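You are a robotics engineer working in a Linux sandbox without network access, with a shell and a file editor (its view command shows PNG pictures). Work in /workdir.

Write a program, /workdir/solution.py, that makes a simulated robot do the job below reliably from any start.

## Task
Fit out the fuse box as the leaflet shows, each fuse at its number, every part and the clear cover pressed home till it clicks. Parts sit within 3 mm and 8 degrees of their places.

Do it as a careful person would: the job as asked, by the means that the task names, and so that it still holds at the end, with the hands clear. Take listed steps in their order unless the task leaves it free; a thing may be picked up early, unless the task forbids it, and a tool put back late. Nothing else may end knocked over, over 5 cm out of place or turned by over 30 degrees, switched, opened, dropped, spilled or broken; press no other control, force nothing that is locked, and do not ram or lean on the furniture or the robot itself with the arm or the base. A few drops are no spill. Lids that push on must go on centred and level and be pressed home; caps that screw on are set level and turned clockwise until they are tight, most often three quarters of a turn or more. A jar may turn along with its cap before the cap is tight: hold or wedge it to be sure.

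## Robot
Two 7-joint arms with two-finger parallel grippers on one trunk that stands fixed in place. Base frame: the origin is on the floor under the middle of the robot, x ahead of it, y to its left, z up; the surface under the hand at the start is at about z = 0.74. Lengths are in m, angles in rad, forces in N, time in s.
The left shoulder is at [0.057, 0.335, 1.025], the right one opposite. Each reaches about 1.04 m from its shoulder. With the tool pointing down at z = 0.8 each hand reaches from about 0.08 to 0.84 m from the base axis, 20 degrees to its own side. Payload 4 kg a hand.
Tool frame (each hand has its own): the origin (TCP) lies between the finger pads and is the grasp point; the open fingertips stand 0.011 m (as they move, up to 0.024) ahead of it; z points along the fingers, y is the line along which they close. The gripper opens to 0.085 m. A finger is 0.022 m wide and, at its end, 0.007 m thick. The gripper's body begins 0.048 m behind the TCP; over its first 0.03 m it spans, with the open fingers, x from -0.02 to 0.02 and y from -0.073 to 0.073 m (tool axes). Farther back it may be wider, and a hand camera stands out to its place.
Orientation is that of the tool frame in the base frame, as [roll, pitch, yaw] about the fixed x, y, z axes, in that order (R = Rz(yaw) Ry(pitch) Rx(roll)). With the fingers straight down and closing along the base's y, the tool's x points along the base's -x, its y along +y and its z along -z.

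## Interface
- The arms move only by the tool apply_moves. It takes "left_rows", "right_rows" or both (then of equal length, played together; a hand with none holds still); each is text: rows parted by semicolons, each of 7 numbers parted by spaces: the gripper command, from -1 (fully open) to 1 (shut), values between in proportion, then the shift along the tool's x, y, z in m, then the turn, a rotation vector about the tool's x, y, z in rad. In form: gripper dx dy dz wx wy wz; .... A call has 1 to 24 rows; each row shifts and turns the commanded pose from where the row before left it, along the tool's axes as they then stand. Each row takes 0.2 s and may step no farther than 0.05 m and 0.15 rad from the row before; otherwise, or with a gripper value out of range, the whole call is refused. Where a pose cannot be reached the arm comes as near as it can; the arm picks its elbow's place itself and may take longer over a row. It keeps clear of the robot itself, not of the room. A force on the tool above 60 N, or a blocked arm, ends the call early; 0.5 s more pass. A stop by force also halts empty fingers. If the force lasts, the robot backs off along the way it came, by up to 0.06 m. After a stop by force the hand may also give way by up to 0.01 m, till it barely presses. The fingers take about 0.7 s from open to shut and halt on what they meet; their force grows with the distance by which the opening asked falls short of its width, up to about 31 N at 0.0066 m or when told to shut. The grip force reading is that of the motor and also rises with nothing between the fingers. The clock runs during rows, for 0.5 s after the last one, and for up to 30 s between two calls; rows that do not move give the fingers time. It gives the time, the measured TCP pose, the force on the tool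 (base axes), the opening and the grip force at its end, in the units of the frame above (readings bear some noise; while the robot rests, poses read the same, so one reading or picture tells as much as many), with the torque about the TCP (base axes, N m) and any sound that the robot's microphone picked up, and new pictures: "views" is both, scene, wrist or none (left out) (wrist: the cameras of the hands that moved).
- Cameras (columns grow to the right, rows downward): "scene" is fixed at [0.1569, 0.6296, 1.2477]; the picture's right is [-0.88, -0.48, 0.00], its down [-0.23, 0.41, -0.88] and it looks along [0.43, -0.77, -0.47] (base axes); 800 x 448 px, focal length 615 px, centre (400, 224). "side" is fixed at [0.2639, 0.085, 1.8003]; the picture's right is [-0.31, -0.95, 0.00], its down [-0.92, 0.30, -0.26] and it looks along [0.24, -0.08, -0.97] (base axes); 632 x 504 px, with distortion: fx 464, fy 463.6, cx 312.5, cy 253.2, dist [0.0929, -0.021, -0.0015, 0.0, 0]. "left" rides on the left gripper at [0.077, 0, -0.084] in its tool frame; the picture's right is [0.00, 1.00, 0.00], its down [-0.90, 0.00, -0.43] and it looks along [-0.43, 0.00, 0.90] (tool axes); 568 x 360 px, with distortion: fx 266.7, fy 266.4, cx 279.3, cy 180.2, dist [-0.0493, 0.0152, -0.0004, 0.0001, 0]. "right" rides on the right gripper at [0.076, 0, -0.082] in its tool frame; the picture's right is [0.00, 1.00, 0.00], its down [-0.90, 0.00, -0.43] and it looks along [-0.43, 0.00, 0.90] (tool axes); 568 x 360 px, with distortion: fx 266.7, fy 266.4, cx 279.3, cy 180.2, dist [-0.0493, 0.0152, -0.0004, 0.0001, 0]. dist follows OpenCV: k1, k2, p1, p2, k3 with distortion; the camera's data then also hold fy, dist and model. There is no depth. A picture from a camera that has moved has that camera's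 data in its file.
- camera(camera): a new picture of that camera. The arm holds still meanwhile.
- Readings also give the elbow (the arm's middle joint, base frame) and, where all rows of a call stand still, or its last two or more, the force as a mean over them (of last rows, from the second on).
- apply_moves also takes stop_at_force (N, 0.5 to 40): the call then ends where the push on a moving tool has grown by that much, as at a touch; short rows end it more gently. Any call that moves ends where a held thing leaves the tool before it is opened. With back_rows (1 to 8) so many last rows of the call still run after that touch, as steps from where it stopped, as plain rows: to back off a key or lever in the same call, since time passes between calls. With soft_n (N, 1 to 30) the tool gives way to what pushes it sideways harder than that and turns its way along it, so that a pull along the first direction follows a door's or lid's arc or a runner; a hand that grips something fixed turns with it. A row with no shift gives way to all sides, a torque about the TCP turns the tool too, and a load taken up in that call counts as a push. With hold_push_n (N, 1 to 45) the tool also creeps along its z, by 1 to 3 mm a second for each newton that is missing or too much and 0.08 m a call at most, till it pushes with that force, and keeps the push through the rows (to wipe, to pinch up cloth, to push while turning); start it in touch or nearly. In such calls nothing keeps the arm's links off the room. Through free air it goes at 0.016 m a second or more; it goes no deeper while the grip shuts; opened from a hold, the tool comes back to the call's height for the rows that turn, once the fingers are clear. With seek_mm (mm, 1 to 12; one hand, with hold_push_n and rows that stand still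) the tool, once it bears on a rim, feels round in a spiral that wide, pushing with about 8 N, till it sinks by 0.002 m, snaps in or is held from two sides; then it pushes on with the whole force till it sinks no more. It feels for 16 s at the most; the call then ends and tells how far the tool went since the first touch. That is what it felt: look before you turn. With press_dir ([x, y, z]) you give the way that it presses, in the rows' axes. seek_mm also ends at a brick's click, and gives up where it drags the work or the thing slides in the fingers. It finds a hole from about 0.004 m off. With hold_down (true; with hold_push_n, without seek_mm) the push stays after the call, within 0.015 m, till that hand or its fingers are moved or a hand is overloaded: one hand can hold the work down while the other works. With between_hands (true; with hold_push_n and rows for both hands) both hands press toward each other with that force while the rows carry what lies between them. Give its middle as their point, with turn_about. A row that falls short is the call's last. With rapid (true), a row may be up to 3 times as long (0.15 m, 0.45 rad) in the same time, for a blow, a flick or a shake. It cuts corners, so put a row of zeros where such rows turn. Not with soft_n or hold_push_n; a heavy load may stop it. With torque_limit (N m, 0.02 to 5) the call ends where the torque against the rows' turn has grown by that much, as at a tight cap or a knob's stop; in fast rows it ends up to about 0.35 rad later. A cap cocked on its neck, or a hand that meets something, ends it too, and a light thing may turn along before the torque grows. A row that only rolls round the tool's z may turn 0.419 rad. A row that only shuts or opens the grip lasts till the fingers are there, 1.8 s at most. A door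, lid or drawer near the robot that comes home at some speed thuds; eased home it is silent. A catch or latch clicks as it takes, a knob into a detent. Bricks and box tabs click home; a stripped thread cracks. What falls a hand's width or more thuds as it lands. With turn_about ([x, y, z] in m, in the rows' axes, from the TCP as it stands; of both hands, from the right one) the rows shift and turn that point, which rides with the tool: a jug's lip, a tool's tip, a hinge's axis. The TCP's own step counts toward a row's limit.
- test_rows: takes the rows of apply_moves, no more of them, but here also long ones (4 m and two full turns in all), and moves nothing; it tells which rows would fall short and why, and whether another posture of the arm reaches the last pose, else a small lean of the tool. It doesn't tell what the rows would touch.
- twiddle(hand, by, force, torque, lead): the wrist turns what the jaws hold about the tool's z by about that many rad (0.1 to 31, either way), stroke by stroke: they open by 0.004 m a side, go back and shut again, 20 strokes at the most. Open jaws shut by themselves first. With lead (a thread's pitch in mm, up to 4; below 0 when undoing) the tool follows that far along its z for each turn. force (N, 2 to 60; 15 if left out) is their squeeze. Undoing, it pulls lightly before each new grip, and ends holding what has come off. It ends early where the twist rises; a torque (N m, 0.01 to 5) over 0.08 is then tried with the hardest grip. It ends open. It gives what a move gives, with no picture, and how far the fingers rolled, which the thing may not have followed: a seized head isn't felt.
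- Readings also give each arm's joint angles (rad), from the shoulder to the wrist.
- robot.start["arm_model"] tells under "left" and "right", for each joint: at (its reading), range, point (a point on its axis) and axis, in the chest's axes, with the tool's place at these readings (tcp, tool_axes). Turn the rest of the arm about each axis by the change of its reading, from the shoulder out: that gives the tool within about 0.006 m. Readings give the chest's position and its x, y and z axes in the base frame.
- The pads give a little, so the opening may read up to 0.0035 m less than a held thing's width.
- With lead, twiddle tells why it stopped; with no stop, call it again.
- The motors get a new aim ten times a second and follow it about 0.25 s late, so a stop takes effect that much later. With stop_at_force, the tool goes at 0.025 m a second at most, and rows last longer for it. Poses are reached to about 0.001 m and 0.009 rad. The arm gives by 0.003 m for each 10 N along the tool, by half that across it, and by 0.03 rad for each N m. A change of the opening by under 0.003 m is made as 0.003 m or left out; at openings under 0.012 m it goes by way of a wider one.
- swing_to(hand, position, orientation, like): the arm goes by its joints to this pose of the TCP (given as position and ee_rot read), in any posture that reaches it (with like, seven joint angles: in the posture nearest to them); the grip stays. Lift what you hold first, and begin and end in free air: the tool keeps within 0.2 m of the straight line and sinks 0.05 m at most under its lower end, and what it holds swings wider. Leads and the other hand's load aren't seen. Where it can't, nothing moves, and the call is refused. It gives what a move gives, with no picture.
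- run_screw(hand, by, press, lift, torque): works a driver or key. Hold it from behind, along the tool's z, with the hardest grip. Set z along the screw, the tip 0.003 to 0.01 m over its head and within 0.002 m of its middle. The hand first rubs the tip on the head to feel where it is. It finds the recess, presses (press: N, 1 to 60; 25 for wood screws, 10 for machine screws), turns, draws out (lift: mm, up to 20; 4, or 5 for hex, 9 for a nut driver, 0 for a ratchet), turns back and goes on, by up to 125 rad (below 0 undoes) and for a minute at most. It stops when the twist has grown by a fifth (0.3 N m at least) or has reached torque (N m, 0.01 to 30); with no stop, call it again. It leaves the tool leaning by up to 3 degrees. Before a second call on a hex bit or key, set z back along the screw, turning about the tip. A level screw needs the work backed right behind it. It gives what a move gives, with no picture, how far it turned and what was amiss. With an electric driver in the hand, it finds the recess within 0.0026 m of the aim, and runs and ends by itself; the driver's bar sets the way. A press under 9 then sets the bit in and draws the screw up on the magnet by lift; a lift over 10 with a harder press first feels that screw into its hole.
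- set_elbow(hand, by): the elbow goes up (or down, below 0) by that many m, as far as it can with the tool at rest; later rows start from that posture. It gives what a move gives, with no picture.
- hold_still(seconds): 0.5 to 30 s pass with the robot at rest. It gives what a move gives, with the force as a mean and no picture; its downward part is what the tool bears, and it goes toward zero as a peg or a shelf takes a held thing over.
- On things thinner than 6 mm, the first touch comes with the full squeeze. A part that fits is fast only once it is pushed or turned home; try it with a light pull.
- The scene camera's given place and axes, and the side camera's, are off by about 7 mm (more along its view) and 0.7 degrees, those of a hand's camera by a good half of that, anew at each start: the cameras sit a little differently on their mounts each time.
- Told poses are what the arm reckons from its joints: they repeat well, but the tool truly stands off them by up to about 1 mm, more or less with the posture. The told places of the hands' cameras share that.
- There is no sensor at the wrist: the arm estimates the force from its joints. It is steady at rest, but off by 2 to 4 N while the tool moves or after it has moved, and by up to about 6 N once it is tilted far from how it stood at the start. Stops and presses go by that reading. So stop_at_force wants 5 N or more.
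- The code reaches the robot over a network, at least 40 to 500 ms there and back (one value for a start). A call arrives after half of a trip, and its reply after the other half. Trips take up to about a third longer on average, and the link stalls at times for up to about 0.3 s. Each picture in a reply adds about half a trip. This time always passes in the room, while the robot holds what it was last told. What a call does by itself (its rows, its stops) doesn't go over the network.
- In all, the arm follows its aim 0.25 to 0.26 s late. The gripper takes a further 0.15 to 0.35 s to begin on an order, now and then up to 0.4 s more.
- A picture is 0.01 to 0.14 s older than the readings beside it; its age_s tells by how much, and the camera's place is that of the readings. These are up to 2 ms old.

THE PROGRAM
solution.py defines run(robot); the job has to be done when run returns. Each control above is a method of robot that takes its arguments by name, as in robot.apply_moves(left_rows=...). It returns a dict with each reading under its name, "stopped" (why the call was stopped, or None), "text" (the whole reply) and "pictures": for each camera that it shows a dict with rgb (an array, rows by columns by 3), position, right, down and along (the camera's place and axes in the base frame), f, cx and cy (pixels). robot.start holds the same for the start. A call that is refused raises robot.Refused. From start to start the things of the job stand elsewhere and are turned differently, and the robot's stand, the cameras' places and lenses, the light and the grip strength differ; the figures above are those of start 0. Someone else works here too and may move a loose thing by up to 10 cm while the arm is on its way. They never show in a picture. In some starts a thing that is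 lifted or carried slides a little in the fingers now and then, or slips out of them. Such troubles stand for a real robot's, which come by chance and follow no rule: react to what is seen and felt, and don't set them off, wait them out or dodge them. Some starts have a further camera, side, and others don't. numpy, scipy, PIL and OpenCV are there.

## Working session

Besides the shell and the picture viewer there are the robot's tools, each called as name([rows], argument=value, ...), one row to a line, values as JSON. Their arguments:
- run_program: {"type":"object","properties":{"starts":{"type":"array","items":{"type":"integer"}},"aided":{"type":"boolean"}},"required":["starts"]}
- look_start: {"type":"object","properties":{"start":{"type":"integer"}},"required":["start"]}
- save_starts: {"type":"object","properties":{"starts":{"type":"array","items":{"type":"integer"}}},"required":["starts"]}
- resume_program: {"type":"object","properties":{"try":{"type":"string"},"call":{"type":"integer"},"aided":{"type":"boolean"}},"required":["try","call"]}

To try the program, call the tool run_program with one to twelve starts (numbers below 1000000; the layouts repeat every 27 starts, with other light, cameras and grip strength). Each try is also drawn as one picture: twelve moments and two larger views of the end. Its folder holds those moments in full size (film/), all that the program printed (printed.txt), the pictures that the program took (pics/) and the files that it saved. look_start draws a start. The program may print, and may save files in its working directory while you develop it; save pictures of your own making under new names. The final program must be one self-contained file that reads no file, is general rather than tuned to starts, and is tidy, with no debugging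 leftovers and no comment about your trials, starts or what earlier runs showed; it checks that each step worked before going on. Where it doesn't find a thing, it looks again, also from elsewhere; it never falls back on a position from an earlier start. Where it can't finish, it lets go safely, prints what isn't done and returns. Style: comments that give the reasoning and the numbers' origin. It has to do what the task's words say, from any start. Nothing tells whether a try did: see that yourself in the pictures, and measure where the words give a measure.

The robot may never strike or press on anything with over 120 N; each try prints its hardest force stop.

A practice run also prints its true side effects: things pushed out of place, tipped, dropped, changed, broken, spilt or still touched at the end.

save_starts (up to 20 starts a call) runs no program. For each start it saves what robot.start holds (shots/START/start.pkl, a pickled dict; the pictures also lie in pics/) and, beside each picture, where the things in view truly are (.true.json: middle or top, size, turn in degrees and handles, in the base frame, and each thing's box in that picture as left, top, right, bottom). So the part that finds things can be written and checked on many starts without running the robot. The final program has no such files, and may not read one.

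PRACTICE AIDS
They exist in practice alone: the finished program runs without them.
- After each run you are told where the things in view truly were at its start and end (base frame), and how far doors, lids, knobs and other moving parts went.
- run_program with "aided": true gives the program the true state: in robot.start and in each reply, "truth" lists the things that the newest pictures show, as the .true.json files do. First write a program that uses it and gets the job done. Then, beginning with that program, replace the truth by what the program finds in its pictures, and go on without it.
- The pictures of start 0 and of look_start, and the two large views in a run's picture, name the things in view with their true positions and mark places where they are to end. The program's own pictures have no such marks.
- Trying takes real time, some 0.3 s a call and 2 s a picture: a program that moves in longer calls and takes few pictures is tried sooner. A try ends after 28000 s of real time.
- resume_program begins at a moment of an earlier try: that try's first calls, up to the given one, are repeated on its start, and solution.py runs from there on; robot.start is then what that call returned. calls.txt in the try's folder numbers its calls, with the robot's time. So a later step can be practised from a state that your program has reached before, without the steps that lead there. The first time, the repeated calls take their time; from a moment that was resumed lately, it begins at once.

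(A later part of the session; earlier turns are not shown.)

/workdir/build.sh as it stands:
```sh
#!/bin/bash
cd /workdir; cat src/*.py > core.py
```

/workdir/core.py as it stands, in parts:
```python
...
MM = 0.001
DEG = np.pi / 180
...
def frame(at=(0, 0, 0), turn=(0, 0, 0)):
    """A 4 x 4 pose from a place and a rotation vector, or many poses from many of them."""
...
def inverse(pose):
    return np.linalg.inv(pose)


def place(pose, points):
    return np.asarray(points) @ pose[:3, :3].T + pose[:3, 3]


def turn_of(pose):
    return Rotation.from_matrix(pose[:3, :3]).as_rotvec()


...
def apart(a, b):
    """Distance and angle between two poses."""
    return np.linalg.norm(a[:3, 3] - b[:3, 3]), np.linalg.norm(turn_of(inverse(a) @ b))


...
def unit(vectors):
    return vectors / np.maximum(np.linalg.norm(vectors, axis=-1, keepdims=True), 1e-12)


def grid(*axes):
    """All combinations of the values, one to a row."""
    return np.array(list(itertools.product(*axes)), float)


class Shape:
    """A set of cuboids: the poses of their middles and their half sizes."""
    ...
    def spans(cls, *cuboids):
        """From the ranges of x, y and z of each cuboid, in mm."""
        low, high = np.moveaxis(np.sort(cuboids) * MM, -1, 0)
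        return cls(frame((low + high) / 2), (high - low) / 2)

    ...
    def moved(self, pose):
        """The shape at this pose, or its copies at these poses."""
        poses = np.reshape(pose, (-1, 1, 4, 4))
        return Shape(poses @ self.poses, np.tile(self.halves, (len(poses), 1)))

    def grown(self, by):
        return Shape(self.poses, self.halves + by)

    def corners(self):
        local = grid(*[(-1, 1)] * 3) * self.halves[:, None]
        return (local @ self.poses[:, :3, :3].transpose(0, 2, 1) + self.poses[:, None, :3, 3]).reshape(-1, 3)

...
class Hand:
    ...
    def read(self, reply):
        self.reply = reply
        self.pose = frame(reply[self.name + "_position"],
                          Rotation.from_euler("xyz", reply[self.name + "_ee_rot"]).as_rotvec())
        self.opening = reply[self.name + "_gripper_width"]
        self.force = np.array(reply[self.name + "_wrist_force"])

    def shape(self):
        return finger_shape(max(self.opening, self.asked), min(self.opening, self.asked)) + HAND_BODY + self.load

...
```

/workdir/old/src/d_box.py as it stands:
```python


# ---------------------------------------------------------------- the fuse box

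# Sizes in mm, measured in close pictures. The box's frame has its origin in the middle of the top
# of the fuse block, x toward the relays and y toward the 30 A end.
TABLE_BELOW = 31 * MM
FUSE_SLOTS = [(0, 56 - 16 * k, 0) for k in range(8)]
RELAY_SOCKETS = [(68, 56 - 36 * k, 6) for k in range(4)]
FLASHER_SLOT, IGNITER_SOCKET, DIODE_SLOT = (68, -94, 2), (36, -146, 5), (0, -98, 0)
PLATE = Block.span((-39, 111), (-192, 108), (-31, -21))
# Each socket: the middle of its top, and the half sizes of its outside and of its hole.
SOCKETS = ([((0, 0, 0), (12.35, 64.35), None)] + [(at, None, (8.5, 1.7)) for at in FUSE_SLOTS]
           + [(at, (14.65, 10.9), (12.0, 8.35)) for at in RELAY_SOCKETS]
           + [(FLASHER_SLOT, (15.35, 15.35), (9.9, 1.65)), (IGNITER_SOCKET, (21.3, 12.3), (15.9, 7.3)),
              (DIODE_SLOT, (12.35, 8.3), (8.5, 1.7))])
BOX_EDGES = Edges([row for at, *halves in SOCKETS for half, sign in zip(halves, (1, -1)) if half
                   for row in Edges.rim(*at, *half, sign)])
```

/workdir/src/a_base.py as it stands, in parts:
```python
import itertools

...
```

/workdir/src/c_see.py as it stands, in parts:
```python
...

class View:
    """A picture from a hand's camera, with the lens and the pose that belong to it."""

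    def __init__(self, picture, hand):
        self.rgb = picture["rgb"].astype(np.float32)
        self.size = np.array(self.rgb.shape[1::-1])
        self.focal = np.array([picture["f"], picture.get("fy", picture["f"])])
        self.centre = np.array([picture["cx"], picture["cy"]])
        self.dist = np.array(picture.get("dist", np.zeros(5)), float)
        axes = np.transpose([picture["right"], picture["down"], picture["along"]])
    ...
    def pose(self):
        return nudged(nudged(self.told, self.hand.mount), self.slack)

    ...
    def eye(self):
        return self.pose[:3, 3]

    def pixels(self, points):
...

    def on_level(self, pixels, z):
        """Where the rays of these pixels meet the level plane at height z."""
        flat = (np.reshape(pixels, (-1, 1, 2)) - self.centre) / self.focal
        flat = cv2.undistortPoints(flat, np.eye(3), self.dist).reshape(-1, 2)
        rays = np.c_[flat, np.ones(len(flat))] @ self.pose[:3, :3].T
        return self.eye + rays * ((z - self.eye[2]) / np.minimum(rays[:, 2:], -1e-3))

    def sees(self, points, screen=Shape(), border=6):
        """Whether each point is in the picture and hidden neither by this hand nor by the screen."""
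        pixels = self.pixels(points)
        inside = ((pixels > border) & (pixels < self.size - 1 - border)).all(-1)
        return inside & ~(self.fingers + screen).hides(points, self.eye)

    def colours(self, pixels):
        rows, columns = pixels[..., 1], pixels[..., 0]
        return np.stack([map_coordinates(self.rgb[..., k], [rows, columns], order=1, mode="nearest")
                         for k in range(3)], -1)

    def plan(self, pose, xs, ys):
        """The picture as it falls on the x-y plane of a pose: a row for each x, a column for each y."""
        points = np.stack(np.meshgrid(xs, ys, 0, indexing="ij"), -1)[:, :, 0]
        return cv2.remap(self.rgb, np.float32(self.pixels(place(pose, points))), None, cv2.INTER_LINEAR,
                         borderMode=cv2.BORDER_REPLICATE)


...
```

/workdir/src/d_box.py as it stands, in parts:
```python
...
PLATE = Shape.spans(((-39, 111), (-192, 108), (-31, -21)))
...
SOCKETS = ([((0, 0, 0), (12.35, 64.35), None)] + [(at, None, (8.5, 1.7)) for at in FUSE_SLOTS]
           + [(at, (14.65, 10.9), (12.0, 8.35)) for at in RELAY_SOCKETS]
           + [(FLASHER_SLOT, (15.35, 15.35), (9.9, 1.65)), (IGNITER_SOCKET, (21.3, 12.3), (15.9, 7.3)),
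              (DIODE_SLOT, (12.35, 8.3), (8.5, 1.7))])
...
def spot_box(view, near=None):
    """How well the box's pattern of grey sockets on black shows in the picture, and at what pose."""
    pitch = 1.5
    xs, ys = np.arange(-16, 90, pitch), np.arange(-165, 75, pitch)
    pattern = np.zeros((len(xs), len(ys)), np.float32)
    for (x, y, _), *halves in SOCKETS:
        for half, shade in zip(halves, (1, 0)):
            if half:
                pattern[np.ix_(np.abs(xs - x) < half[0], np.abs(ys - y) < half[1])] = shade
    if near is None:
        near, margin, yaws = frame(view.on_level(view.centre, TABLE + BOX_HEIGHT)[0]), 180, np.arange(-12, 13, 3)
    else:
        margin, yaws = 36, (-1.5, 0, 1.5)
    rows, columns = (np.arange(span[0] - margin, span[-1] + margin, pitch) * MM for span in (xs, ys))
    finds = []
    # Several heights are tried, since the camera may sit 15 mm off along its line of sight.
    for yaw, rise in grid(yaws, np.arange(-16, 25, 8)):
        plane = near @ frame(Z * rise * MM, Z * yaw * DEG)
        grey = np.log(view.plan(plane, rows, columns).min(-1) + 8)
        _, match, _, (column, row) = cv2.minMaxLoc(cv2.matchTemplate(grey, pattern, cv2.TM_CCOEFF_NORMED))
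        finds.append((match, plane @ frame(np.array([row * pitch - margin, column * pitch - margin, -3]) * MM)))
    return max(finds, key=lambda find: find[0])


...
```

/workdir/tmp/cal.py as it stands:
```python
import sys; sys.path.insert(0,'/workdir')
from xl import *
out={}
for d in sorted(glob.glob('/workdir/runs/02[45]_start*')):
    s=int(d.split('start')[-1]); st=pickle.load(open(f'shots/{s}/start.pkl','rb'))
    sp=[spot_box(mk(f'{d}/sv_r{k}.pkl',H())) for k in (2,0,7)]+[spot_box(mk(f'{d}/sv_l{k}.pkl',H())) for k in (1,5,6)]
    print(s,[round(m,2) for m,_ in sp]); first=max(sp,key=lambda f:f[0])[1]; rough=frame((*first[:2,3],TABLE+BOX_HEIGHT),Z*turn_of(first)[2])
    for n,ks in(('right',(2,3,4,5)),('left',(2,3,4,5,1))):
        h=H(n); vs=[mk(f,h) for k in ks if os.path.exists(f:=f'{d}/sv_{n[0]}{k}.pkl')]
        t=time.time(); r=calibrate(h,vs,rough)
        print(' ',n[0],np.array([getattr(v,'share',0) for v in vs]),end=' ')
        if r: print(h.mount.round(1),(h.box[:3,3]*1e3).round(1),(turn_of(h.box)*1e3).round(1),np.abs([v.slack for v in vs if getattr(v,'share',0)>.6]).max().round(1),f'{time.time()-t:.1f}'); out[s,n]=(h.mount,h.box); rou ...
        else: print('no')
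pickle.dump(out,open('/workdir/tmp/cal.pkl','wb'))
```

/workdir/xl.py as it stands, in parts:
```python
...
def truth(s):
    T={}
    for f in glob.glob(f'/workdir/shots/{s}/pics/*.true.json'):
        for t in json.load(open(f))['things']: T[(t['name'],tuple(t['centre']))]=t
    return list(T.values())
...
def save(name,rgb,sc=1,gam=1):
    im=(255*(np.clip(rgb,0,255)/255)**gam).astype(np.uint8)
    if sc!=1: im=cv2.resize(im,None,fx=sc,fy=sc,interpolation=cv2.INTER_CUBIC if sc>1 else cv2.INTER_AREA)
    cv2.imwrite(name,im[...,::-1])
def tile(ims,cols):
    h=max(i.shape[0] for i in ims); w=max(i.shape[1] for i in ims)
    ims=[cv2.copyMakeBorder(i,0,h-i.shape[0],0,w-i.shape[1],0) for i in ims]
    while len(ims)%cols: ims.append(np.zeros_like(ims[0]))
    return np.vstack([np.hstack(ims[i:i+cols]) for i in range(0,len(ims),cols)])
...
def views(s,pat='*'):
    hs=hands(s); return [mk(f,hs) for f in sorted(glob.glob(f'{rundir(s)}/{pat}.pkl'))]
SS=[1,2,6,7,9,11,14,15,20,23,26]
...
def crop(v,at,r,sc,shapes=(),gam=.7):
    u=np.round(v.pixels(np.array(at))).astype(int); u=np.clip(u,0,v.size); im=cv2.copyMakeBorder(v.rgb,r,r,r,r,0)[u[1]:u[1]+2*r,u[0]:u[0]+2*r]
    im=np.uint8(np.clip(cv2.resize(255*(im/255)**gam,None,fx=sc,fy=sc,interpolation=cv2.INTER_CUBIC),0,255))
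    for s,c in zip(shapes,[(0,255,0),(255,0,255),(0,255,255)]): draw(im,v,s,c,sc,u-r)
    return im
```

View /workdir/tmp/a.png

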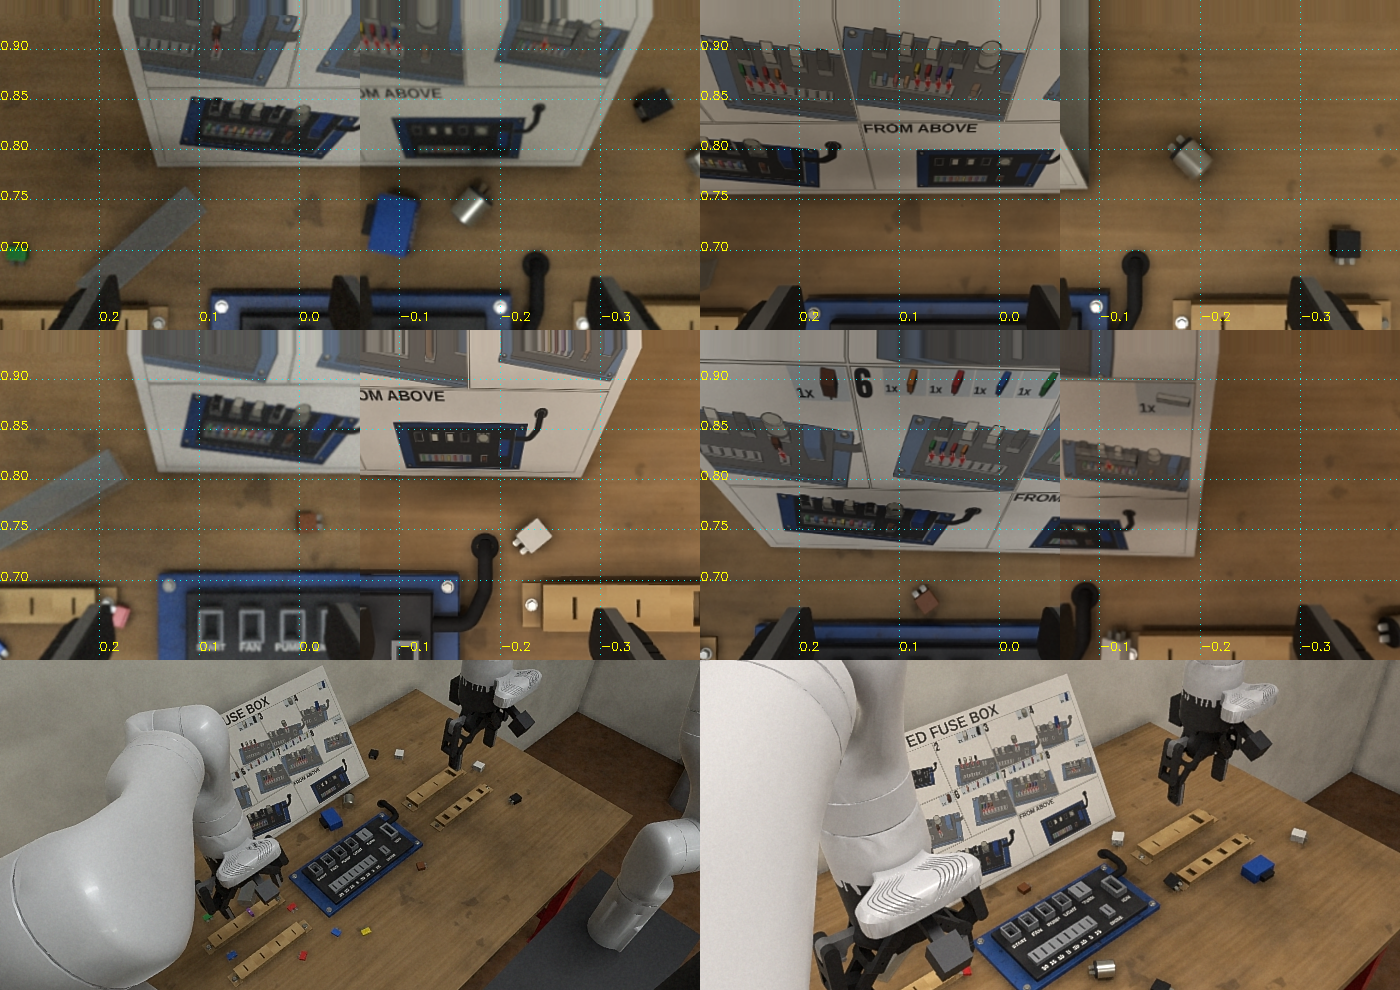

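```bash
cd /workdir && python3 - <<'E'
import sys; sys.path.insert(0,'/workdir')
s=open('tmp/cal.py').read()
s=s.replace("first=max(sp,key=lambda f:f[0])[1];","first=max(sp,key=lambda f:f[0])[1] if s!=26 else frame((.547,.132,0));")
open('tmp/cal.py','w').write(s)
E
python3 tmp/cal.py | grep -A2 "^26"; cat > tmp/col.py <<'E'
import sys; sys.path.insert(0,'/workdir')
from xl import *
rows={}
def f(c): c=np.log(c+3); return np.stack([c[...,0]-c[...,1],c[...,2]-c[...,1],c.mean(-1)],-1)
for s in SS:
    T=truth(s)
    for v in views(s):
        P=grid(np.arange(.3,.75,.01),np.arange(-.65,.55,.01),[.74]); P=P[v.sees(P)]
        B=place(inverse(v.hand.box),P); P=P[(B[:,0]<-.06)|(B[:,0]>.13)|(np.abs(B[:,1]+.04)>.2)]
        P=P[np.linalg.norm(P-v.eye,axis=1)<.45]
        if len(P)<100: continue
        w=np.median(f(v.colours(v.pixels(P))),0); rows.setdefault('wood',[]).append(w)
        p=place(v.hand.box,np.array([[0,48-16*k,0] for k in range(7)])*MM)
        if v.sees(p).all(): rows.setdefault('collar',[]).append(np.median(f(v.colours(v.pixels(p))),0)-w)
        for t in T:
            c=np.array(t['centre'])+(0,0,.002); r=c-v.eye
            if np.linalg.norm(r)>.42 or -r[2]<.7*np.linalg.norm(r): continue
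            p=c+grid([-.002,0,.002],[-.002,0,.002],[0])
            if v.sees(p).all(): rows.setdefault(t['name'][:6]+t['name'][-5:],[]).append(np.median(f(v.colours(v.pixels(p))),0)-w)
im=np.full((900,1500,3),255,np.uint8); cols={'green':(0,160,0),'blue f':(0,120,255),'blue i':(0,0,160),'red':(255,0,0),'orange':(255,140,0),'yellow':(200,200,0),'purple':(160,0,200),'black':(0,0,0),'white':(255,150,200),'round':(0,200,200),'brown':(120,60,0),'clear':(150,150,150),'collar':(100,255,100)}
for k,r in rows.items():
    r=np.array(r); print(f'{k:12s}',len(r),*[np.percentile(r[:,i],[2,15,50,85,98]) for i in range(3)])
    c=[v for n,v in cols.items() if k.startswith(n)]
    if c:
        for u,v_,l in r:
            cv2.circle(im,(int(400+u*280),int(450-v_*220)),2,c[0],-1); cv2.circle(im,(int(1200+l*200),int(450-v_*220)),2,c[0],-1)
cv2.drawMarker(im,(400,450),(0,0,0)); cv2.drawMarker(im,(1200,450),(0,0,0)); save('tmp/a.png',im,.8)
E
python3 tmp/col.py
```

```text
26 [0.41, 0.27, 0.31, 0.44, 0.54, 0.29]
  r [0.96 0.97 0.97 0.81] [-1.5  1.2  2.8  1.5 -4.7  1.8] [546.8 131.6 771.4] [ 0.1  0.  -0.5] 0.3 1.1
  l [0.94 0.32 0.85 0.92 0.98] [-3.9  0.6  8.1  2.2 -1.8  9.6] [547.2 132.2 771.5] [-0.1 -0.1 -1. ] 0.2 1.4
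wood         493 [0.21 0.22 0.24 0.27 0.32] [-0.45 -0.42 -0.38 -0.33 -0.3 ] [4.23 4.34 4.45 4.56 4.68]
green  fuse  110 [-1.38 -1.26 -0.94 -0.59 -0.47] [-0.58 -0.5  -0.31  0.05  0.13] [-0.92 -0.72 -0.17  0.23  0.52]
blue f fuse  185 [-1.09 -1.   -0.82 -0.49 -0.36] [0.65 0.79 1.01 1.04 1.07] [-0.49 -0.24 -0.02  0.38  0.65]
clear cover  86 [-0.23 -0.21 -0.2  -0.19 -0.19] [0.28 0.29 0.3  0.32 0.33] [-0.11 -0.04  0.02  0.11  0.18]
collar       105 [-0.26 -0.25 -0.25 -0.24 -0.23] [0.37 0.38 0.39 0.41 0.42] [0.01 0.2  0.29 0.4  0.45]
red te fuse  196 [0.1  0.69 1.09 1.23 1.35] [0.06 0.3  0.34 0.38 0.4 ] [-0.81 -0.47 -0.26  0.05  0.47]
orange fuse  71 [0.   0.15 0.24 0.28 0.31] [-0.71 -0.61 -0.42 -0.08  0.22] [-0.17 -0.02  0.14  0.38  0.67]
yellow fuse  94 [-0.16 -0.12 -0.11 -0.1  -0.07] [-1.89 -1.5  -1.2  -0.53 -0.01] [-0.51 -0.09  0.12  0.39  0.82]
purple fuse  101 [-0.02  0.16  0.33  0.39  0.43] [0.65 0.84 1.09 1.21 1.23] [-0.7  -0.26  0.13  0.26  0.59]
black relay  158 [-0.26 -0.24 -0.23 -0.21 -0.19] [0.32 0.36 0.38 0.4  0.41] [-1.38 -1.08 -0.87 -0.63 -0.37]
white relay  141 [-0.23 -0.22 -0.22 -0.21 -0.2 ] [0.3  0.31 0.33 0.34 0.35] [0.42 0.56 0.72 0.78 0.87]
round asher  78 [-0.24 -0.23 -0.21 -0.2  -0.19] [0.24 0.26 0.31 0.34 0.38] [-0.55  0.05  0.29  0.86  1.1 ]
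blue initer  77 [-0.94 -0.9  -0.8  -0.64 -0.59] [0.95 0.98 1.03 1.08 1.1 ] [-0.68 -0.39 -0.2  -0.06  0.05]
brown diode  94 [0.14 0.18 0.23 0.26 0.28] [-0.16 -0.13 -0.06  0.05  0.14] [-0.68 -0.5  -0.29 -0.13  0.01]
```

View /workdir/tmp/a.png

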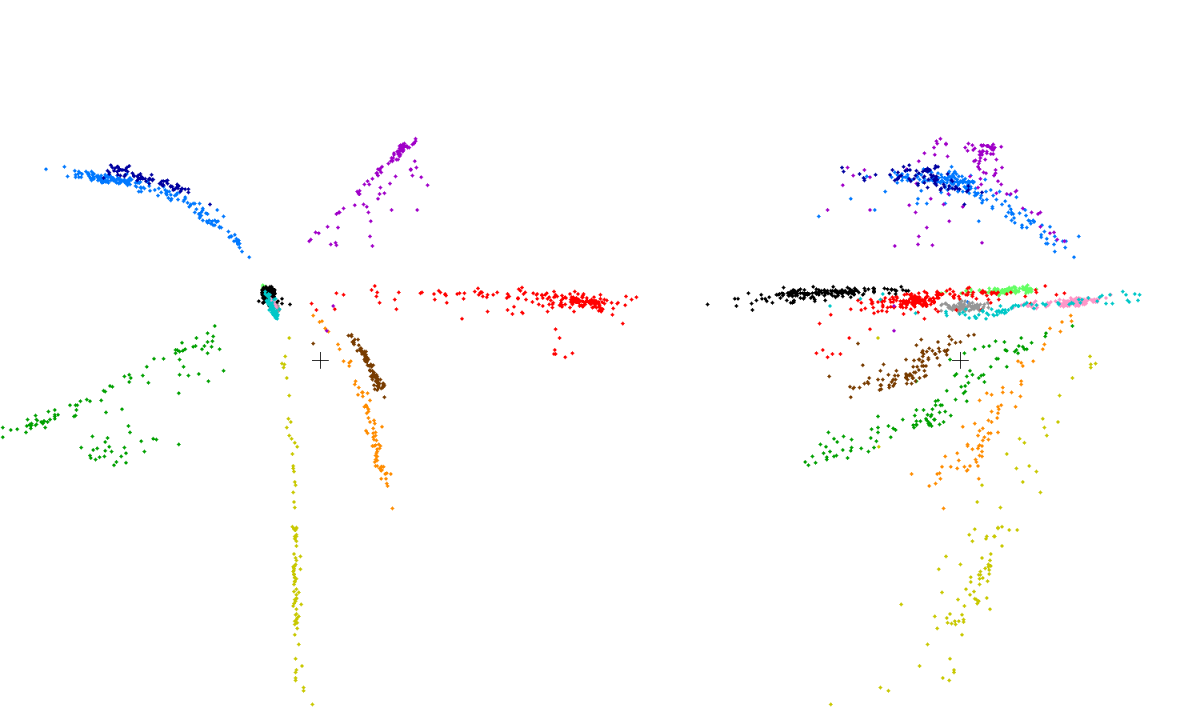

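```bash
cd /workdir && python3 - <<'E'
s=open('src/c_see.py').read()
s=s.replace('''class View:
''','''# Each material as a line from shade to glint in log(R/G), log(B/G) and log brightness, all taken
# against the table's wood in the same picture, which cancels the camera's colour cast.
MATERIALS = {
    "wood": [(0.03, -0.03, -0.9), (0, 0, -0.3), (-0.06, 0.09, -0.3), (0, 0, 0), (0, -0.09, 0.25), (-0.03, 0, 0.65)],
    "black": [(-0.23, 0.38, -1.6), (-0.23, 0.38, -0.5)],
    "grey": [(-0.2, 0.3, -0.3), (-0.23, 0.35, 0.25)],
    "white": [(-0.22, 0.33, 0.45), (-0.22, 0.35, 1.1)],
    "green": [(-1.3, -0.55, -0.9), (-0.9, -0.25, -0.2), (-0.5, 0.1, 0.4)],
    "blue": [(-1.1, 1.05, -0.7), (-0.8, 1.0, -0.1), (-0.38, 0.65, 0.6)],
    "purple": [(0.3, 0.9, -0.7), (0.38, 1.2, 0.1), (0, 0.66, 0.55)],
    "red": [(1.3, 0.25, -0.7), (0.9, 0.36, -0.15), (0.15, 0.36, 0.45)],
    "brown": [(0.27, -0.14, -0.7), (0.22, -0.04, -0.3), (0.14, 0.14, 0)],
    "orange": [(0.32, -0.75, -0.3), (0.24, -0.4, 0.15), (0.15, -0.1, 0.4), (0, 0.2, 0.67)],
    "yellow": [(-0.1, -1.8, -0.5), (-0.11, -1.1, 0.15), (-0.13, -0.35, 0.6), (-0.16, -0.1, 0.8)]}
NEUTRAL = ("black", "grey", "white")


class View:
''')
s=s.replace('''    def on_level(self, pixels, z):
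        """Where the rays of these pixels meet the level plane at height z."""
        flat = (np.reshape(pixels, (-1, 1, 2)) - self.centre) / self.focal
        flat = cv2.undistortPoints(flat, np.eye(3), self.dist).reshape(-1, 2)
        rays = np.c_[flat, np.ones(len(flat))] @ self.pose[:3, :3].T
''','''    def rays(self, pixels):
        flat = (np.reshape(pixels, (-1, 1, 2)) - self.centre) / self.focal
        flat = cv2.undistortPoints(flat, np.eye(3), self.dist).reshape(-1, 2)
        return np.c_[flat, np.ones(len(flat))] @ self.pose[:3, :3].T

    def on_level(self, pixels, z):
        """Where the rays of these pixels meet the level plane at height z."""
        rays = self.rays(pixels)
''')
s=s.replace('''    def plan(self, pose, xs, ys):
        """The picture as it falls on the x-y plane of a pose: a row for each x, a column for each y."""
        points = np.stack(np.meshgrid(xs, ys, 0, indexing="ij"), -1)[:, :, 0]
        return cv2.remap(self.rgb, np.float32(self.pixels(place(pose, points))), None, cv2.INTER_LINEAR,
                         borderMode=cv2.BORDER_REPLICATE)
''','''    def plan(self, image, pose, xs, ys):
        """An image as it falls on the x-y plane of a pose: a row for each x, a column for each y."""
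        points = np.stack(np.meshgrid(xs, ys, 0, indexing="ij"), -1)[:, :, 0]
        return cv2.remap(image, np.float32(self.pixels(place(pose, points))), None, cv2.INTER_LINEAR,
                         borderMode=cv2.BORDER_REPLICATE)

    @functools.cached_property
    def materials(self):
        """For each material, how likely each pixel shows it."""
        red, green, blue = np.moveaxis(np.log(cv2.GaussianBlur(self.rgb, (0, 0), 0.6) + 3), -1, 0)
        tones = np.stack([red - green, blue - green, (red + green + blue) / 3], -1).reshape(-1, 3)
        wood = np.float32([0.24, -0.38, 4.45])      # as an uncast camera shows it
        like_wood = (np.abs(tones - wood) < (0.14, 0.18, 0.6)).all(1)
        wood = np.median(tones[like_wood], 0) if like_wood.mean() > 0.03 else wood
        weights = np.float32([1, 0.75, 0.3])        # shading changes brightness most and red least
        tones, gaps = (tones - wood) * weights, []
        for knots in MATERIALS.values():
            knots, gap = np.float32(knots) * weights, np.inf
            for a, b in zip(knots, knots[1:]):
                off = tones - a
                share = np.clip(off @ (b - a) / ((b - a) @ (b - a)), 0, 1)
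                off -= share[:, None] * (b - a)
                gap = np.minimum(gap, np.einsum("ij,ij->i", off, off))
            gaps.append(np.sqrt(gap))
        likes = np.exp((np.min(gaps, 0) - gaps) / 0.03)
        return dict(zip(MATERIALS, (likes / likes.sum(0)).reshape(-1, *red.shape)))

    def shows(self, materials):
        return sum(self.materials[name] for name in materials)
''')
open('src/c_see.py','w').write(s)
s=open('src/a_base.py').read().replace('import itertools','import functools\nimport itertools'); open('src/a_base.py','w').write(s)
s=open('src/d_box.py').read().replace('view.plan(plane, rows, columns).min(-1)','view.plan(view.rgb.min(-1), plane, rows, columns)'); open('src/d_box.py','w').write(s)
E
./build.sh; cat >> xl.py <<'E'
PAL=dict(wood=(225,215,190),black=(0,0,0),grey=(120,120,120),white=(255,255,255),green=(0,200,0),blue=(0,80,255),purple=(170,0,220),red=(255,0,0),brown=(120,50,0),orange=(255,140,0),yellow=(255,255,0))
def classmap(v): return sum(m[...,None]*np.float32(PAL[k]) for k,m in v.materials.items())
E
cat > tmp/m7.py <<'E'
import sys; sys.path.insert(0,'/workdir')
from xl import *
ims=[]
for s,p in [(1,'sv_l1'),(1,'sv_r6'),(26,'sv_l0'),(15,'sv_r0'),(14,'sv_l6'),(9,'sv_r7')]:
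    v=views(s,p)[0]; t=time.time(); c=classmap(v); print(round(time.time()-t,2),end=' '); ims+=[v.rgb,c]
save('tmp/a.png',tile(ims,4),.68)
E
python3 tmp/m7.py
```

```text
0.23 0.21 0.21 0.21 0.18 0.15 
```

View /workdir/tmp/a.png

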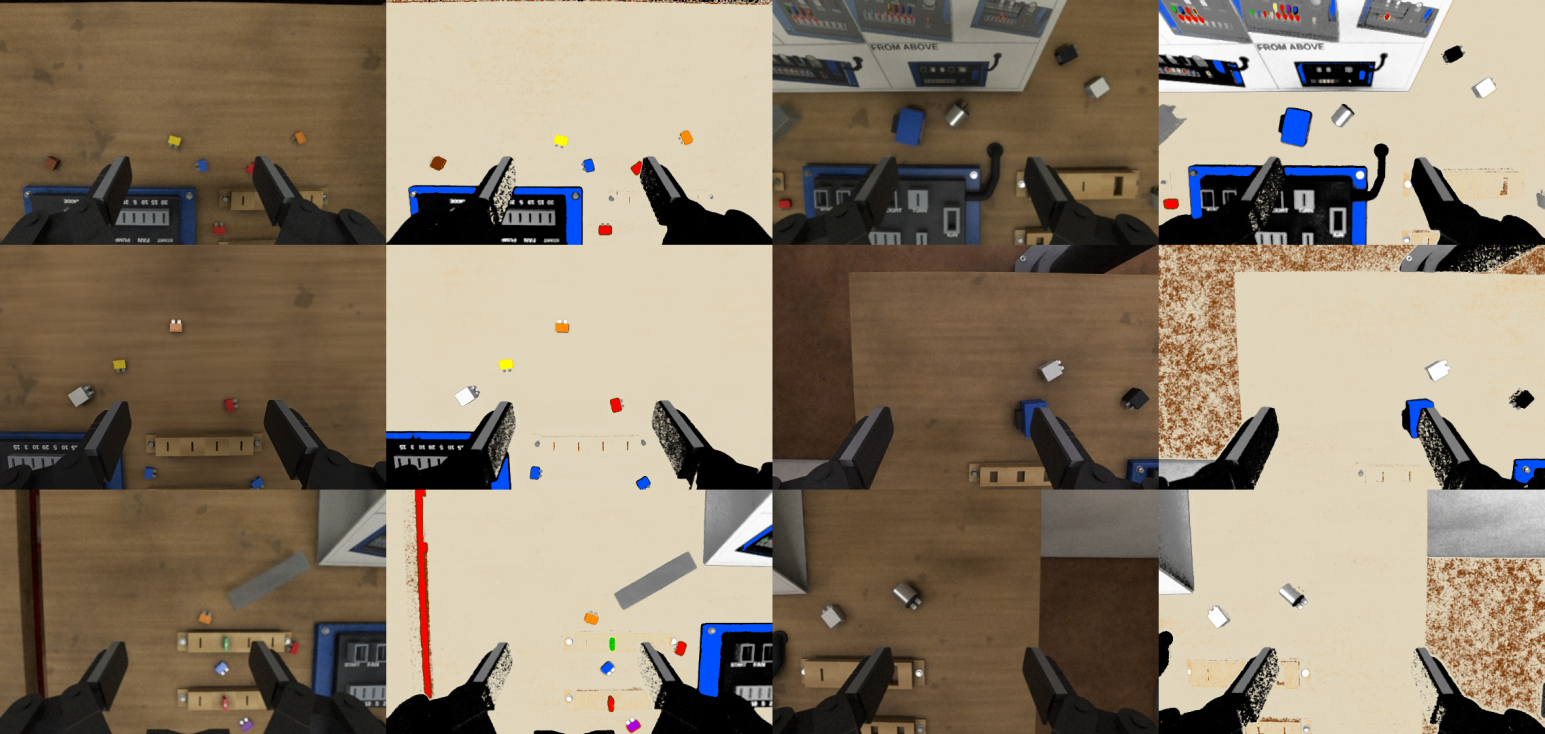

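```bash
cd /workdir && python3 - <<'E'
import sys; sys.path.insert(0,'/workdir')
from xl import *
def f(c): c=np.log(c+3); return np.stack([c[...,0]-c[...,1],c[...,2]-c[...,1],c.mean(-1)],-1)
R=[];W=[]
for s in SS[:6]:
    for v in views(s,'p*'):
        t=f(cv2.GaussianBlur(v.rgb,(0,0),.6)); tt=t.reshape(-1,3); lw=(np.abs(tt-(.24,-.38,4.45))<(.14,.18,.6)).all(1); w=np.median(tt[lw],0)
        P=place(v.hand.box,np.r_[grid([-25,-12,75,88],[178,208,248,288,318],[-17]),grid([-32,-6,64,98],np.arange(-440,-280,20),[-15])]*MM); P=P[v.sees(P)]
        if len(P): u=v.pixels(P).round().astype(int); R.append(t[u[:,1],u[:,0]]-w)
R=np.concatenate(R)
for a,b in[(-.2,0.1),(.1,.25),(.25,.4),(.4,.55),(.55,1)]:
    r=R[(R[:,2]>a)&(R[:,2]<b)]; print(a,b,len(r),np.percentile(r[:,0],[5,50,95]),np.percentile(r[:,1],[5,50,95]))
E
cat > src/e_parts.py <<'E'


# ---------------------------------------------------------------- the parts

class Kind:
    """A kind of part, with sizes in mm as measured in close pictures. Its frame has the origin in
    the middle of the body, x along the width, y through the thickness and z away from the pins."""

    def __init__(self, name, colours, size, pins, grip, round_body=False):
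        self.name, self.colours, self.round = name, colours, round_body
        self.size = np.array(size) * MM
        self.width, self.thickness, self.height = self.size
        self.body = Shape(np.eye(4), self.size / 2)
        if round_body:      # six slabs make a twelve-sided can
            slab = Shape(np.eye(4), self.size / 2 * (0.985, 0.264, 1))
            self.body = slab.moved(frame(turn=np.outer(np.arange(0, 180, 30) * DEG, Z)))
        self.pins = Shape.spans(*pins).moved(frame(-Z * self.height / 2)) if pins else Shape()
        self.shape = self.body + self.pins
        self.pin_length = -self.shape.corners()[:, 2].min() - self.height / 2
        self.radius = np.linalg.norm(self.shape.corners(), axis=1).max()
        self.grip = grip * MM       # how far above the body's foot the fingertips take it


def blades(inner, outer, length, rows=(0,)):
    return [((side * inner, side * outer), (y - 0.6, y + 0.6), (-length, 0)) for side in (-1, 1) for y in rows]


FUSES = {amps: Kind(f"{colour} {amps} A fuse", [colour], (19.6, 5.6, 13.3), blades(1.7, 7.4, 6.7), 9.5)
         for amps, colour in {30: "green", 20: "yellow", 15: "blue", 10: "red", 5: "orange", 3: "purple"}.items()}
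BLACK_RELAY, WHITE_RELAY = (Kind(f"{colours[0]} relay", colours, (22, 15, 25.3), blades(2.1, 8, 7.7, (-4, 4)), 18)
                            for colours in (["black"], ["white", "grey"]))
FLASHER = Kind("flasher", NEUTRAL, (28, 28, 33), blades(1.7, 9.1, 9), 20, round_body=True)
IGNITER = Kind("igniter", ["blue"], (53.3, 24, 35.5), [((-14.5, 14.5), (-6, 6), (-11.5, 0))], 20)
DIODE = Kind("diode", ["brown"], (18, 10.6, 17), blades(1.7, 7.2, 7), 12)
COVER = Kind("cover", ["grey", "white"], (31, 135, 27), [], 15)
KINDS = [*FUSES.values(), BLACK_RELAY, WHITE_RELAY, FLASHER, IGNITER, DIODE, COVER]

# The ways to rest on a level top; where the pins point sideways, they point along y.
FLAT, UPRIGHT, HEAD_DOWN = frame(turn=X * np.pi / 2), np.eye(4), frame(turn=X * np.pi)
ON_EDGE = FLAT @ frame(turn=Z * np.pi / 2)
RANDOM = np.random.default_rng(0)


class Sight:
    """The pixels of one view round a place, as rays, and how well each suits a part's body and pins."""

    def __init__(self, view, kind, middle, surroundings):
        reach = 1.35 * kind.radius * view.focal[0] / place(inverse(view.pose), middle)[2] + 6
        offsets = np.arange(-reach, reach, max(1, reach / 45))
        pixels = np.round(view.pixels(middle) + np.stack(np.meshgrid(offsets, offsets), -1).reshape(-1, 2))
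        pixels = pixels[((pixels >= 0) & (pixels < view.size)).all(1)]
        self.eye, self.kind = view.eye, kind
        self.rays = view.rays(pixels) if len(pixels) else np.zeros((0, 3))
        columns, rows = pixels.astype(int).T
        solid, lookalikes = surroundings
        # What the fingers or the fixtures hide, or could pass for, says nothing either way.
        self.screen = (solid + view.fingers).depths(self.eye, self.rays).min(0)
        self.suits = []
        for colours in (kind.colours, NEUTRAL):
            alike = sum((shape for shape, colour in lookalikes if colour in colours), Shape())
            blind = view.fingers.grown(MM) + alike
            suit = 2 * cv2.GaussianBlur(view.shows(colours), (0, 0), 0.8)[rows, columns] - 1
            hit = np.isfinite(blind.depths(self.eye, self.rays)).any(0)
            self.suits.append(np.where(hit, np.minimum(suit, 0), suit))
        self.pixel_area = (2 * 1.35 * kind.radius / len(offsets)) ** 2

    def covered(self, poses, picks=slice(None)):
        """For each pose, the rays that meet the body first and those that meet a pin first."""
        rays, screen = self.rays[picks], self.screen[picks]
        depths = self.kind.shape.moved(poses).depths(self.eye, rays).reshape(len(poses), -1, len(rays))
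        count = len(self.kind.body.poses)
        body, pins = depths[:, :count].min(1), depths[:, count:].min(1, initial=np.inf)
        return body < np.minimum(pins, screen), pins < np.minimum(body, screen)

    def compare(self, poses):
        """Scores that rank the poses. Only the rays on which some of them differ are cast for all."""
        body, pins = self.covered(poses[:8])
        picks = np.flatnonzero((body != body[0]).any(0) | (pins != pins[0]).any(0))
        if not len(picks):
            return np.zeros(len(poses))
        share = min(1, 500 / len(picks))
        picks = RANDOM.permutation(picks)[:500]
        return sum(hit @ suit[picks] for hit, suit in zip(self.covered(poses, picks), self.suits)) / share

    def score(self, poses):
        return sum(hit @ suit for hit, suit in zip(self.covered(poses), self.suits))


def polish(sights, pose, axes, spread, rounds):
    """Improves a pose by the cross-entropy method: random steps (mm and degrees, in the given axes,
    about the part's middle), of which the best set the next round's middle and spread."""
    pivot = frame(pose[:3, 3], turn_of(axes))
    units = np.repeat([MM, DEG], 3)

    def stepped(steps):
        return pivot @ frame(steps[..., :3], steps[..., 3:]) @ inverse(pivot) @ pose

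    mean, scatter = np.zeros(6), np.diag((np.array(spread) * units) ** 2)
    for _ in range(rounds):
        steps = RANDOM.multivariate_normal(np.zeros(6), scatter, 30, method="eigh", check_valid="ignore")
        steps = np.stack([steps, -steps], 1).reshape(-1, 6)
        best = steps[np.argsort(-sum(sight.compare(stepped(mean + steps)) for sight in sights))[:12]]
        mean, scatter = mean + best.mean(0), 0.3 * scatter + 0.7 * best.T @ best / len(best)
    return stepped(mean)


def total(sights, poses):
    return sum(sight.score(np.reshape(poses, (-1, 4, 4))) for sight in sights)


def fit_pose(kind, middle, views, surroundings, floor):
    """The pose of a part that lies near the middle, whether it rests flat, and the sights of it."""
    sights = [sight for view in views if view.sees(middle[None], border=0)[0]
              and len((sight := Sight(view, kind, middle, surroundings)).rays)]
    turns = frame(turn=np.outer(np.arange(0, 360, 20) * DEG, Z))
    fits = []
    for rest in (UPRIGHT,) if kind is COVER else (FLAT, ON_EDGE, UPRIGHT, HEAD_DOWN):
        lowest = -kind.height / 2 if rest is UPRIGHT else kind.shape.moved(rest).corners()[:, 2].min()
        tries = frame((*middle[:2], floor - lowest)) @ turns
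        scores = total(sights, tries @ rest)
        # The outline alone hardly tells which end the pins are on, so all four ways get a chance.
        first = scores.argmax()
        for quarter in range(4 if rest is FLAT or rest is ON_EDGE else 1):
            axes = tries[first] @ frame(turn=Z * quarter * np.pi / 2)
            spread = np.array([3, 3, 0, 0, 25 * kind.round, 8]) * ([3, 3, 1, 1, 1, 1] if kind is COVER else 1)
            pose = polish(sights, axes @ rest, axes, spread, 5)
            fits.append((total(sights, pose)[0], pose, rest))
    fits.sort(key=lambda fit: -fit[0])
    return fits, sights
E
cat >> src/d_box.py <<'E'


def bar(a, b, half):
    """A square bar from a to b, in mm."""
    a, b = np.array([a, b]) * MM
    along = unit(b - a)
    pose = frame((a + b) / 2)
    pose[:3, :3] = np.transpose([along, unit(np.cross(Z, along)), np.cross(along, unit(np.cross(Z, along)))])
    return Shape(pose, [np.linalg.norm(b - a) / 2 + 2 * MM, half * MM, half * MM])


# What is bolted down round the box: four wooden racks (x, half width, y from and to, top), their
# feet and bolts, and the cable.
RACK_SPANS = [(-19, 16, 168, 328, -17), (81, 16, 168, 328, -17), (-19, 18, -452, -272, -16), (81, 22, -452, -272, -13.5)]
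RACKS = Shape.spans(*[((x - half, x + half), (a - foot, b + foot), (-31, -27.5 if foot else top))
                      for x, half, a, b, top in RACK_SPANS for foot in (0, 20)])
BOLTS = Shape.spans(*[((x - 6, x + 6), (y - 6, y + 6), (-31, -23))
                      for x, _, a, b, _ in RACK_SPANS for y in (a - 10, b + 10)],
                    *[((x - 6, x + 6), (y - 6, y + 6), (-21, -16.5)) for x in (-28, 100) for y in (-181, 97)])
CABLE_PATH = [(67, -164, -14), (67, -198, -14), (80, -208, -17), (100, -216, -23), (140, -216, -23)]
CABLE = sum((bar(a, b, 7) for a, b in zip(CABLE_PATH, CABLE_PATH[1:])),
            Shape.spans(((127, 153), (-229, -203), (-31, -24))))
HOUSING = Shape.spans(((-32, 104), (-164, 80), (-21, -8)),
                      *[((x - half[0], x + half[0]), (y - half[1], y + half[1]), (-8, z))
                        for (x, y, z), half, _ in SOCKETS if half])
TABLE_TOP = Shape.spans(((-400, 600), (-900, 900), (-90, -31)))
FIXTURES = TABLE_TOP + PLATE + HOUSING + RACKS + BOLTS + CABLE
E
./build.sh; cat > tmp/f1.py <<'E'
import sys; sys.path.insert(0,'/workdir')
from xl import *
def kind_of(t):
    n=t['name'].split(); return next(k for k in KINDS if k.name.split()[-1]==n[-1] and (n[-1] not in('fuse','relay') or k.name.split()[0]==n[0]))
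s=int(sys.argv[1]); ims=[]
for i,t in enumerate(truth(s)):
    vs=views(s,f'p{i:02d}_*'); k=kind_of(t)
    if not vs: continue
    for v in vs: v.materials
    b=vs[0].hand.box; sur=(FIXTURES.moved(b),[((BOLTS+CABLE+HOUSING).grown(1.5*MM).moved(b),'black'),((BOLTS+HOUSING).grown(1.5*MM).moved(b),'grey'),(PLATE.grown(MM).moved(b),'blue')])
    t0=time.time(); c=np.array(t['centre']); fits,sights=fit_pose(k,c+(.002,-.002,0),vs,sur,b[2,3]-(.017 if c[2]>.756 and 'fuse' in k.name else .031))
    sc,p,rest=fits[0]; t1=time.time()
    p2=polish(sights,p,np.eye(4),[1,1,1,5,5,3],14); s2=total(sights,p2)[0]
    ctr=lambda p:place(p,-Z*k.pin_length/2)
    print(f'{k.name:18s}',len(sights),np.round([f[0] for f in fits[:3]]),round(s2),((ctr(p)-c)*1e3).round(1),((ctr(p2)-c)*1e3).round(1),f'{apart(p,p2)[1]/DEG:.1f} {t1-t0:.1f} {time.time()-t1:.1f}')
    for v in vs: ims.append(cv2.resize(crop(v,c,int(k.radius*267/.16*1.2),4,[k.shape.moved(p2)]),(190,190),interpolation=cv2.INTER_AREA))
save('tmp/a.png',tile(ims,8))
E
python3 tmp/f1.py 14
```

```text
-0.2 0.1 154 [-0.02  0.    0.03] [-0.1  -0.05  0.02]
0.1 0.25 402 [-0.03 -0.    0.02] [-0.08 -0.04  0.02]
0.25 0.4 760 [-0.05 -0.02  0.01] [-0.06 -0.02  0.02]
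0.4 0.55 389 [-0.06 -0.04 -0.02] [-0.04  0.    0.03]
0.55 1 17 [-0.07 -0.06 -0.04] [0.01 0.03 0.05]
green 30 A fuse    2 [636. 386. 230.] 667 [ 0.6 -0.1  0.4] [ 0.  -0.6 -0.2] 6.2 0.3 0.1
blue 15 A fuse     2 [929. 592. 534.] 939 [-0.1  0.  -0.1] [-0.1 -0.2 -1. ] 1.3 0.5 0.1
red 10 A fuse      2 [681. 526. 399.] 690 [ 0.1 -0.7 -4.1] [ 0.  -0.7 -3.8] 5.6 0.5 0.1
orange 5 A fuse    2 [816. 521. 439.] 849 [-0.3  0.6 -0.1] [-0.4  1.1  1.7] 12.3 0.4 0.1
yellow 20 A fuse   2 [952. 632. 576.] 980 [-0.3 -0.3 -0.1] [-0.2 -0.4 -0.7] 11.6 0.5 0.1
red 10 A fuse      2 [542. 259. 197.] 583 [ 0.3 -0.2  0.4] [ 0.2 -0.4  1.2] 6.1 0.5 0.1
purple 3 A fuse    2 [991. 551. 500.] 1020 [-0.2 -0.  -0.1] [-0.3 -0.2 -0. ] 15.5 0.4 0.1
blue 15 A fuse     2 [780. 558. 532.] 926 [ 0.5 -0.1 -0.1] [0.2 0.4 0.5] 15.7 0.5 0.1
black relay        2 [1853. 1597. 1475.] 1937 [-0.7  0.1  0.2] [-0.8  0.6 -3.4] 6.7 0.9 0.1
white relay        2 [2169. 1856. 1766.] 2180 [-1.1 -0.   0.2] [-1.  -0.1  0.2] 5.8 0.8 0.2
white relay        2 [2098. 1734. 1703.] 2140 [-1.2  0.5  0.2] [-1.1  0.3  1.9] 8.1 1.0 0.2
black relay        2 [1517. 1385. 1239.] 1615 [-1.4  1.5 -4.8] [-1.3  1.  -7.1] 7.0 0.8 0.2
flasher            2 [1562. 1528. 1519.] 1623 [ 0.4 -0.8 -0.1] [ 0.8 -1.3 -3.5] 8.3 1.3 0.2
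diode              2 [828. 756. 739.] 1091 [-1.7  0.6 -0. ] [-1.   1.  -1.2] 15.5 0.3 0.1
igniter            2 [3459. 3359. 2667.] 3535 [-1.2  0.1 -0.3] [-0.5  0.6 -1.7] 8.1 0.3 0.1
cover              2 [1417.] 1462 [ 2.9 -2.3  0.6] [ 2.9 -0.9  1.1] 8.8 0.1 0.0
```

View /workdir/tmp/a.png

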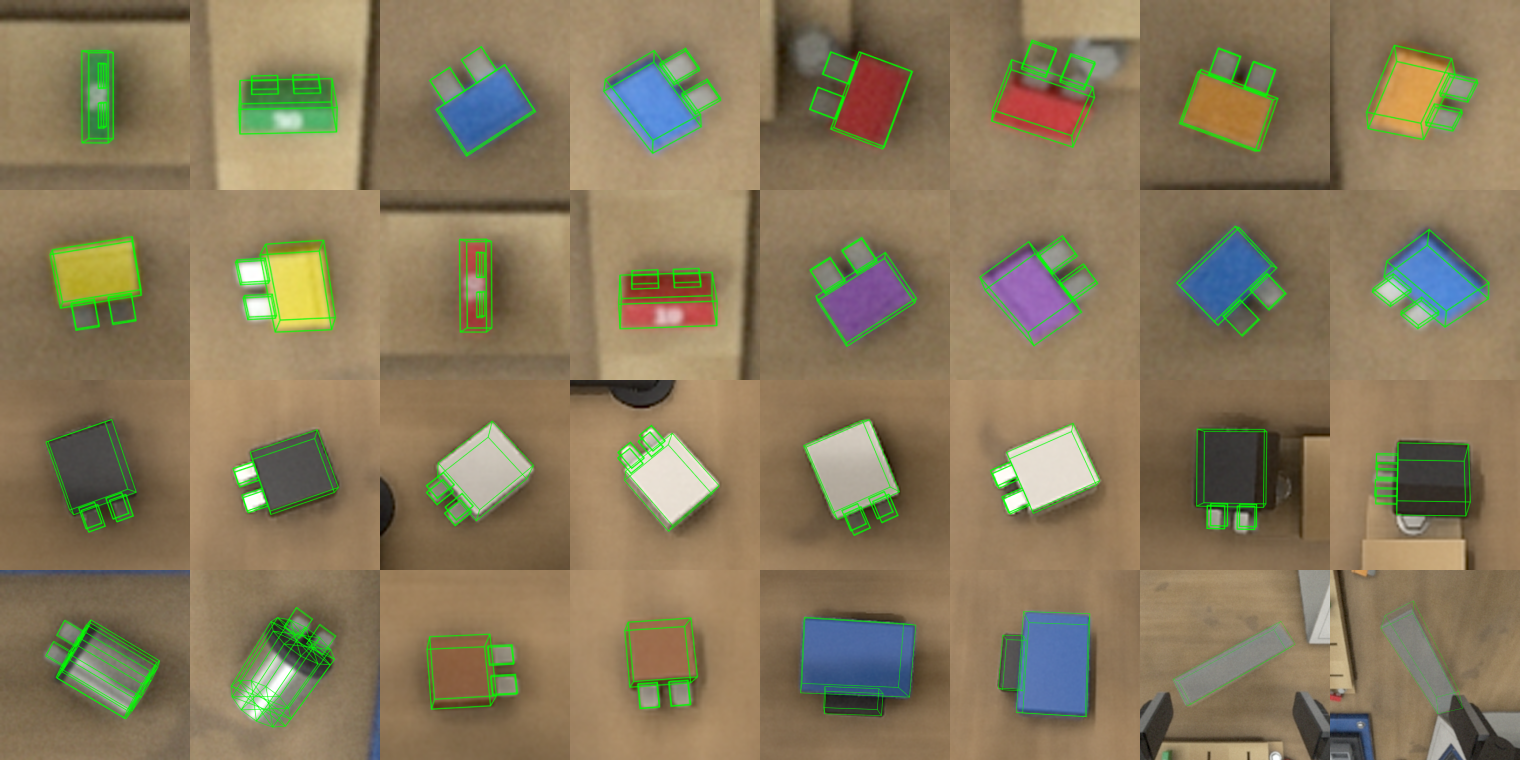

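```bash
cd /workdir && cat > tmp/m8.py <<'E'
import sys; sys.path.insert(0,'/workdir')
from xl import *
print({t['name'][-8:]:t['size'] for t in truth(1)})
ims=[]
for s in (1,23,15,2):
    t=truth(s)[15]; c=np.array(t['centre']); P=frame(c,Z*t['yaw']*DEG); cand=[]
    for v in views(s):
        r=c-v.eye
        if v.sees(COVER.shape.moved(P).corners(),border=4).all(): cand.append((abs(r@P[:3,0])/-r[2]/np.linalg.norm(r),v))
    cand.sort(key=lambda e:-e[0])
    for _,v in cand[:2]:
        r=int(.075*267/place(inverse(v.pose),c)[2]); ims.append(cv2.resize(crop(v,c,r,3),(380,380)))
        if len(ims)%2: ims[-1]=cv2.resize(crop(v,c,r,3,[COVER.shape.moved(P)]),(380,380),interpolation=cv2.INTER_AREA)
save('tmp/a.png',tile(ims,4))
E
python3 tmp/m8.py
```

```text
{'amp fuse': [0.006, 0.02, 0.02], 'ck relay': [0.015, 0.023, 0.033], 'te relay': [0.015, 0.023, 0.033], ' flasher': [0.029, 0.029, 0.042], 'wn diode': [0.011, 0.018, 0.024], ' igniter': [0.024, 0.054, 0.047], 'se cover': [0.135, 0.031, 0.027]}
```

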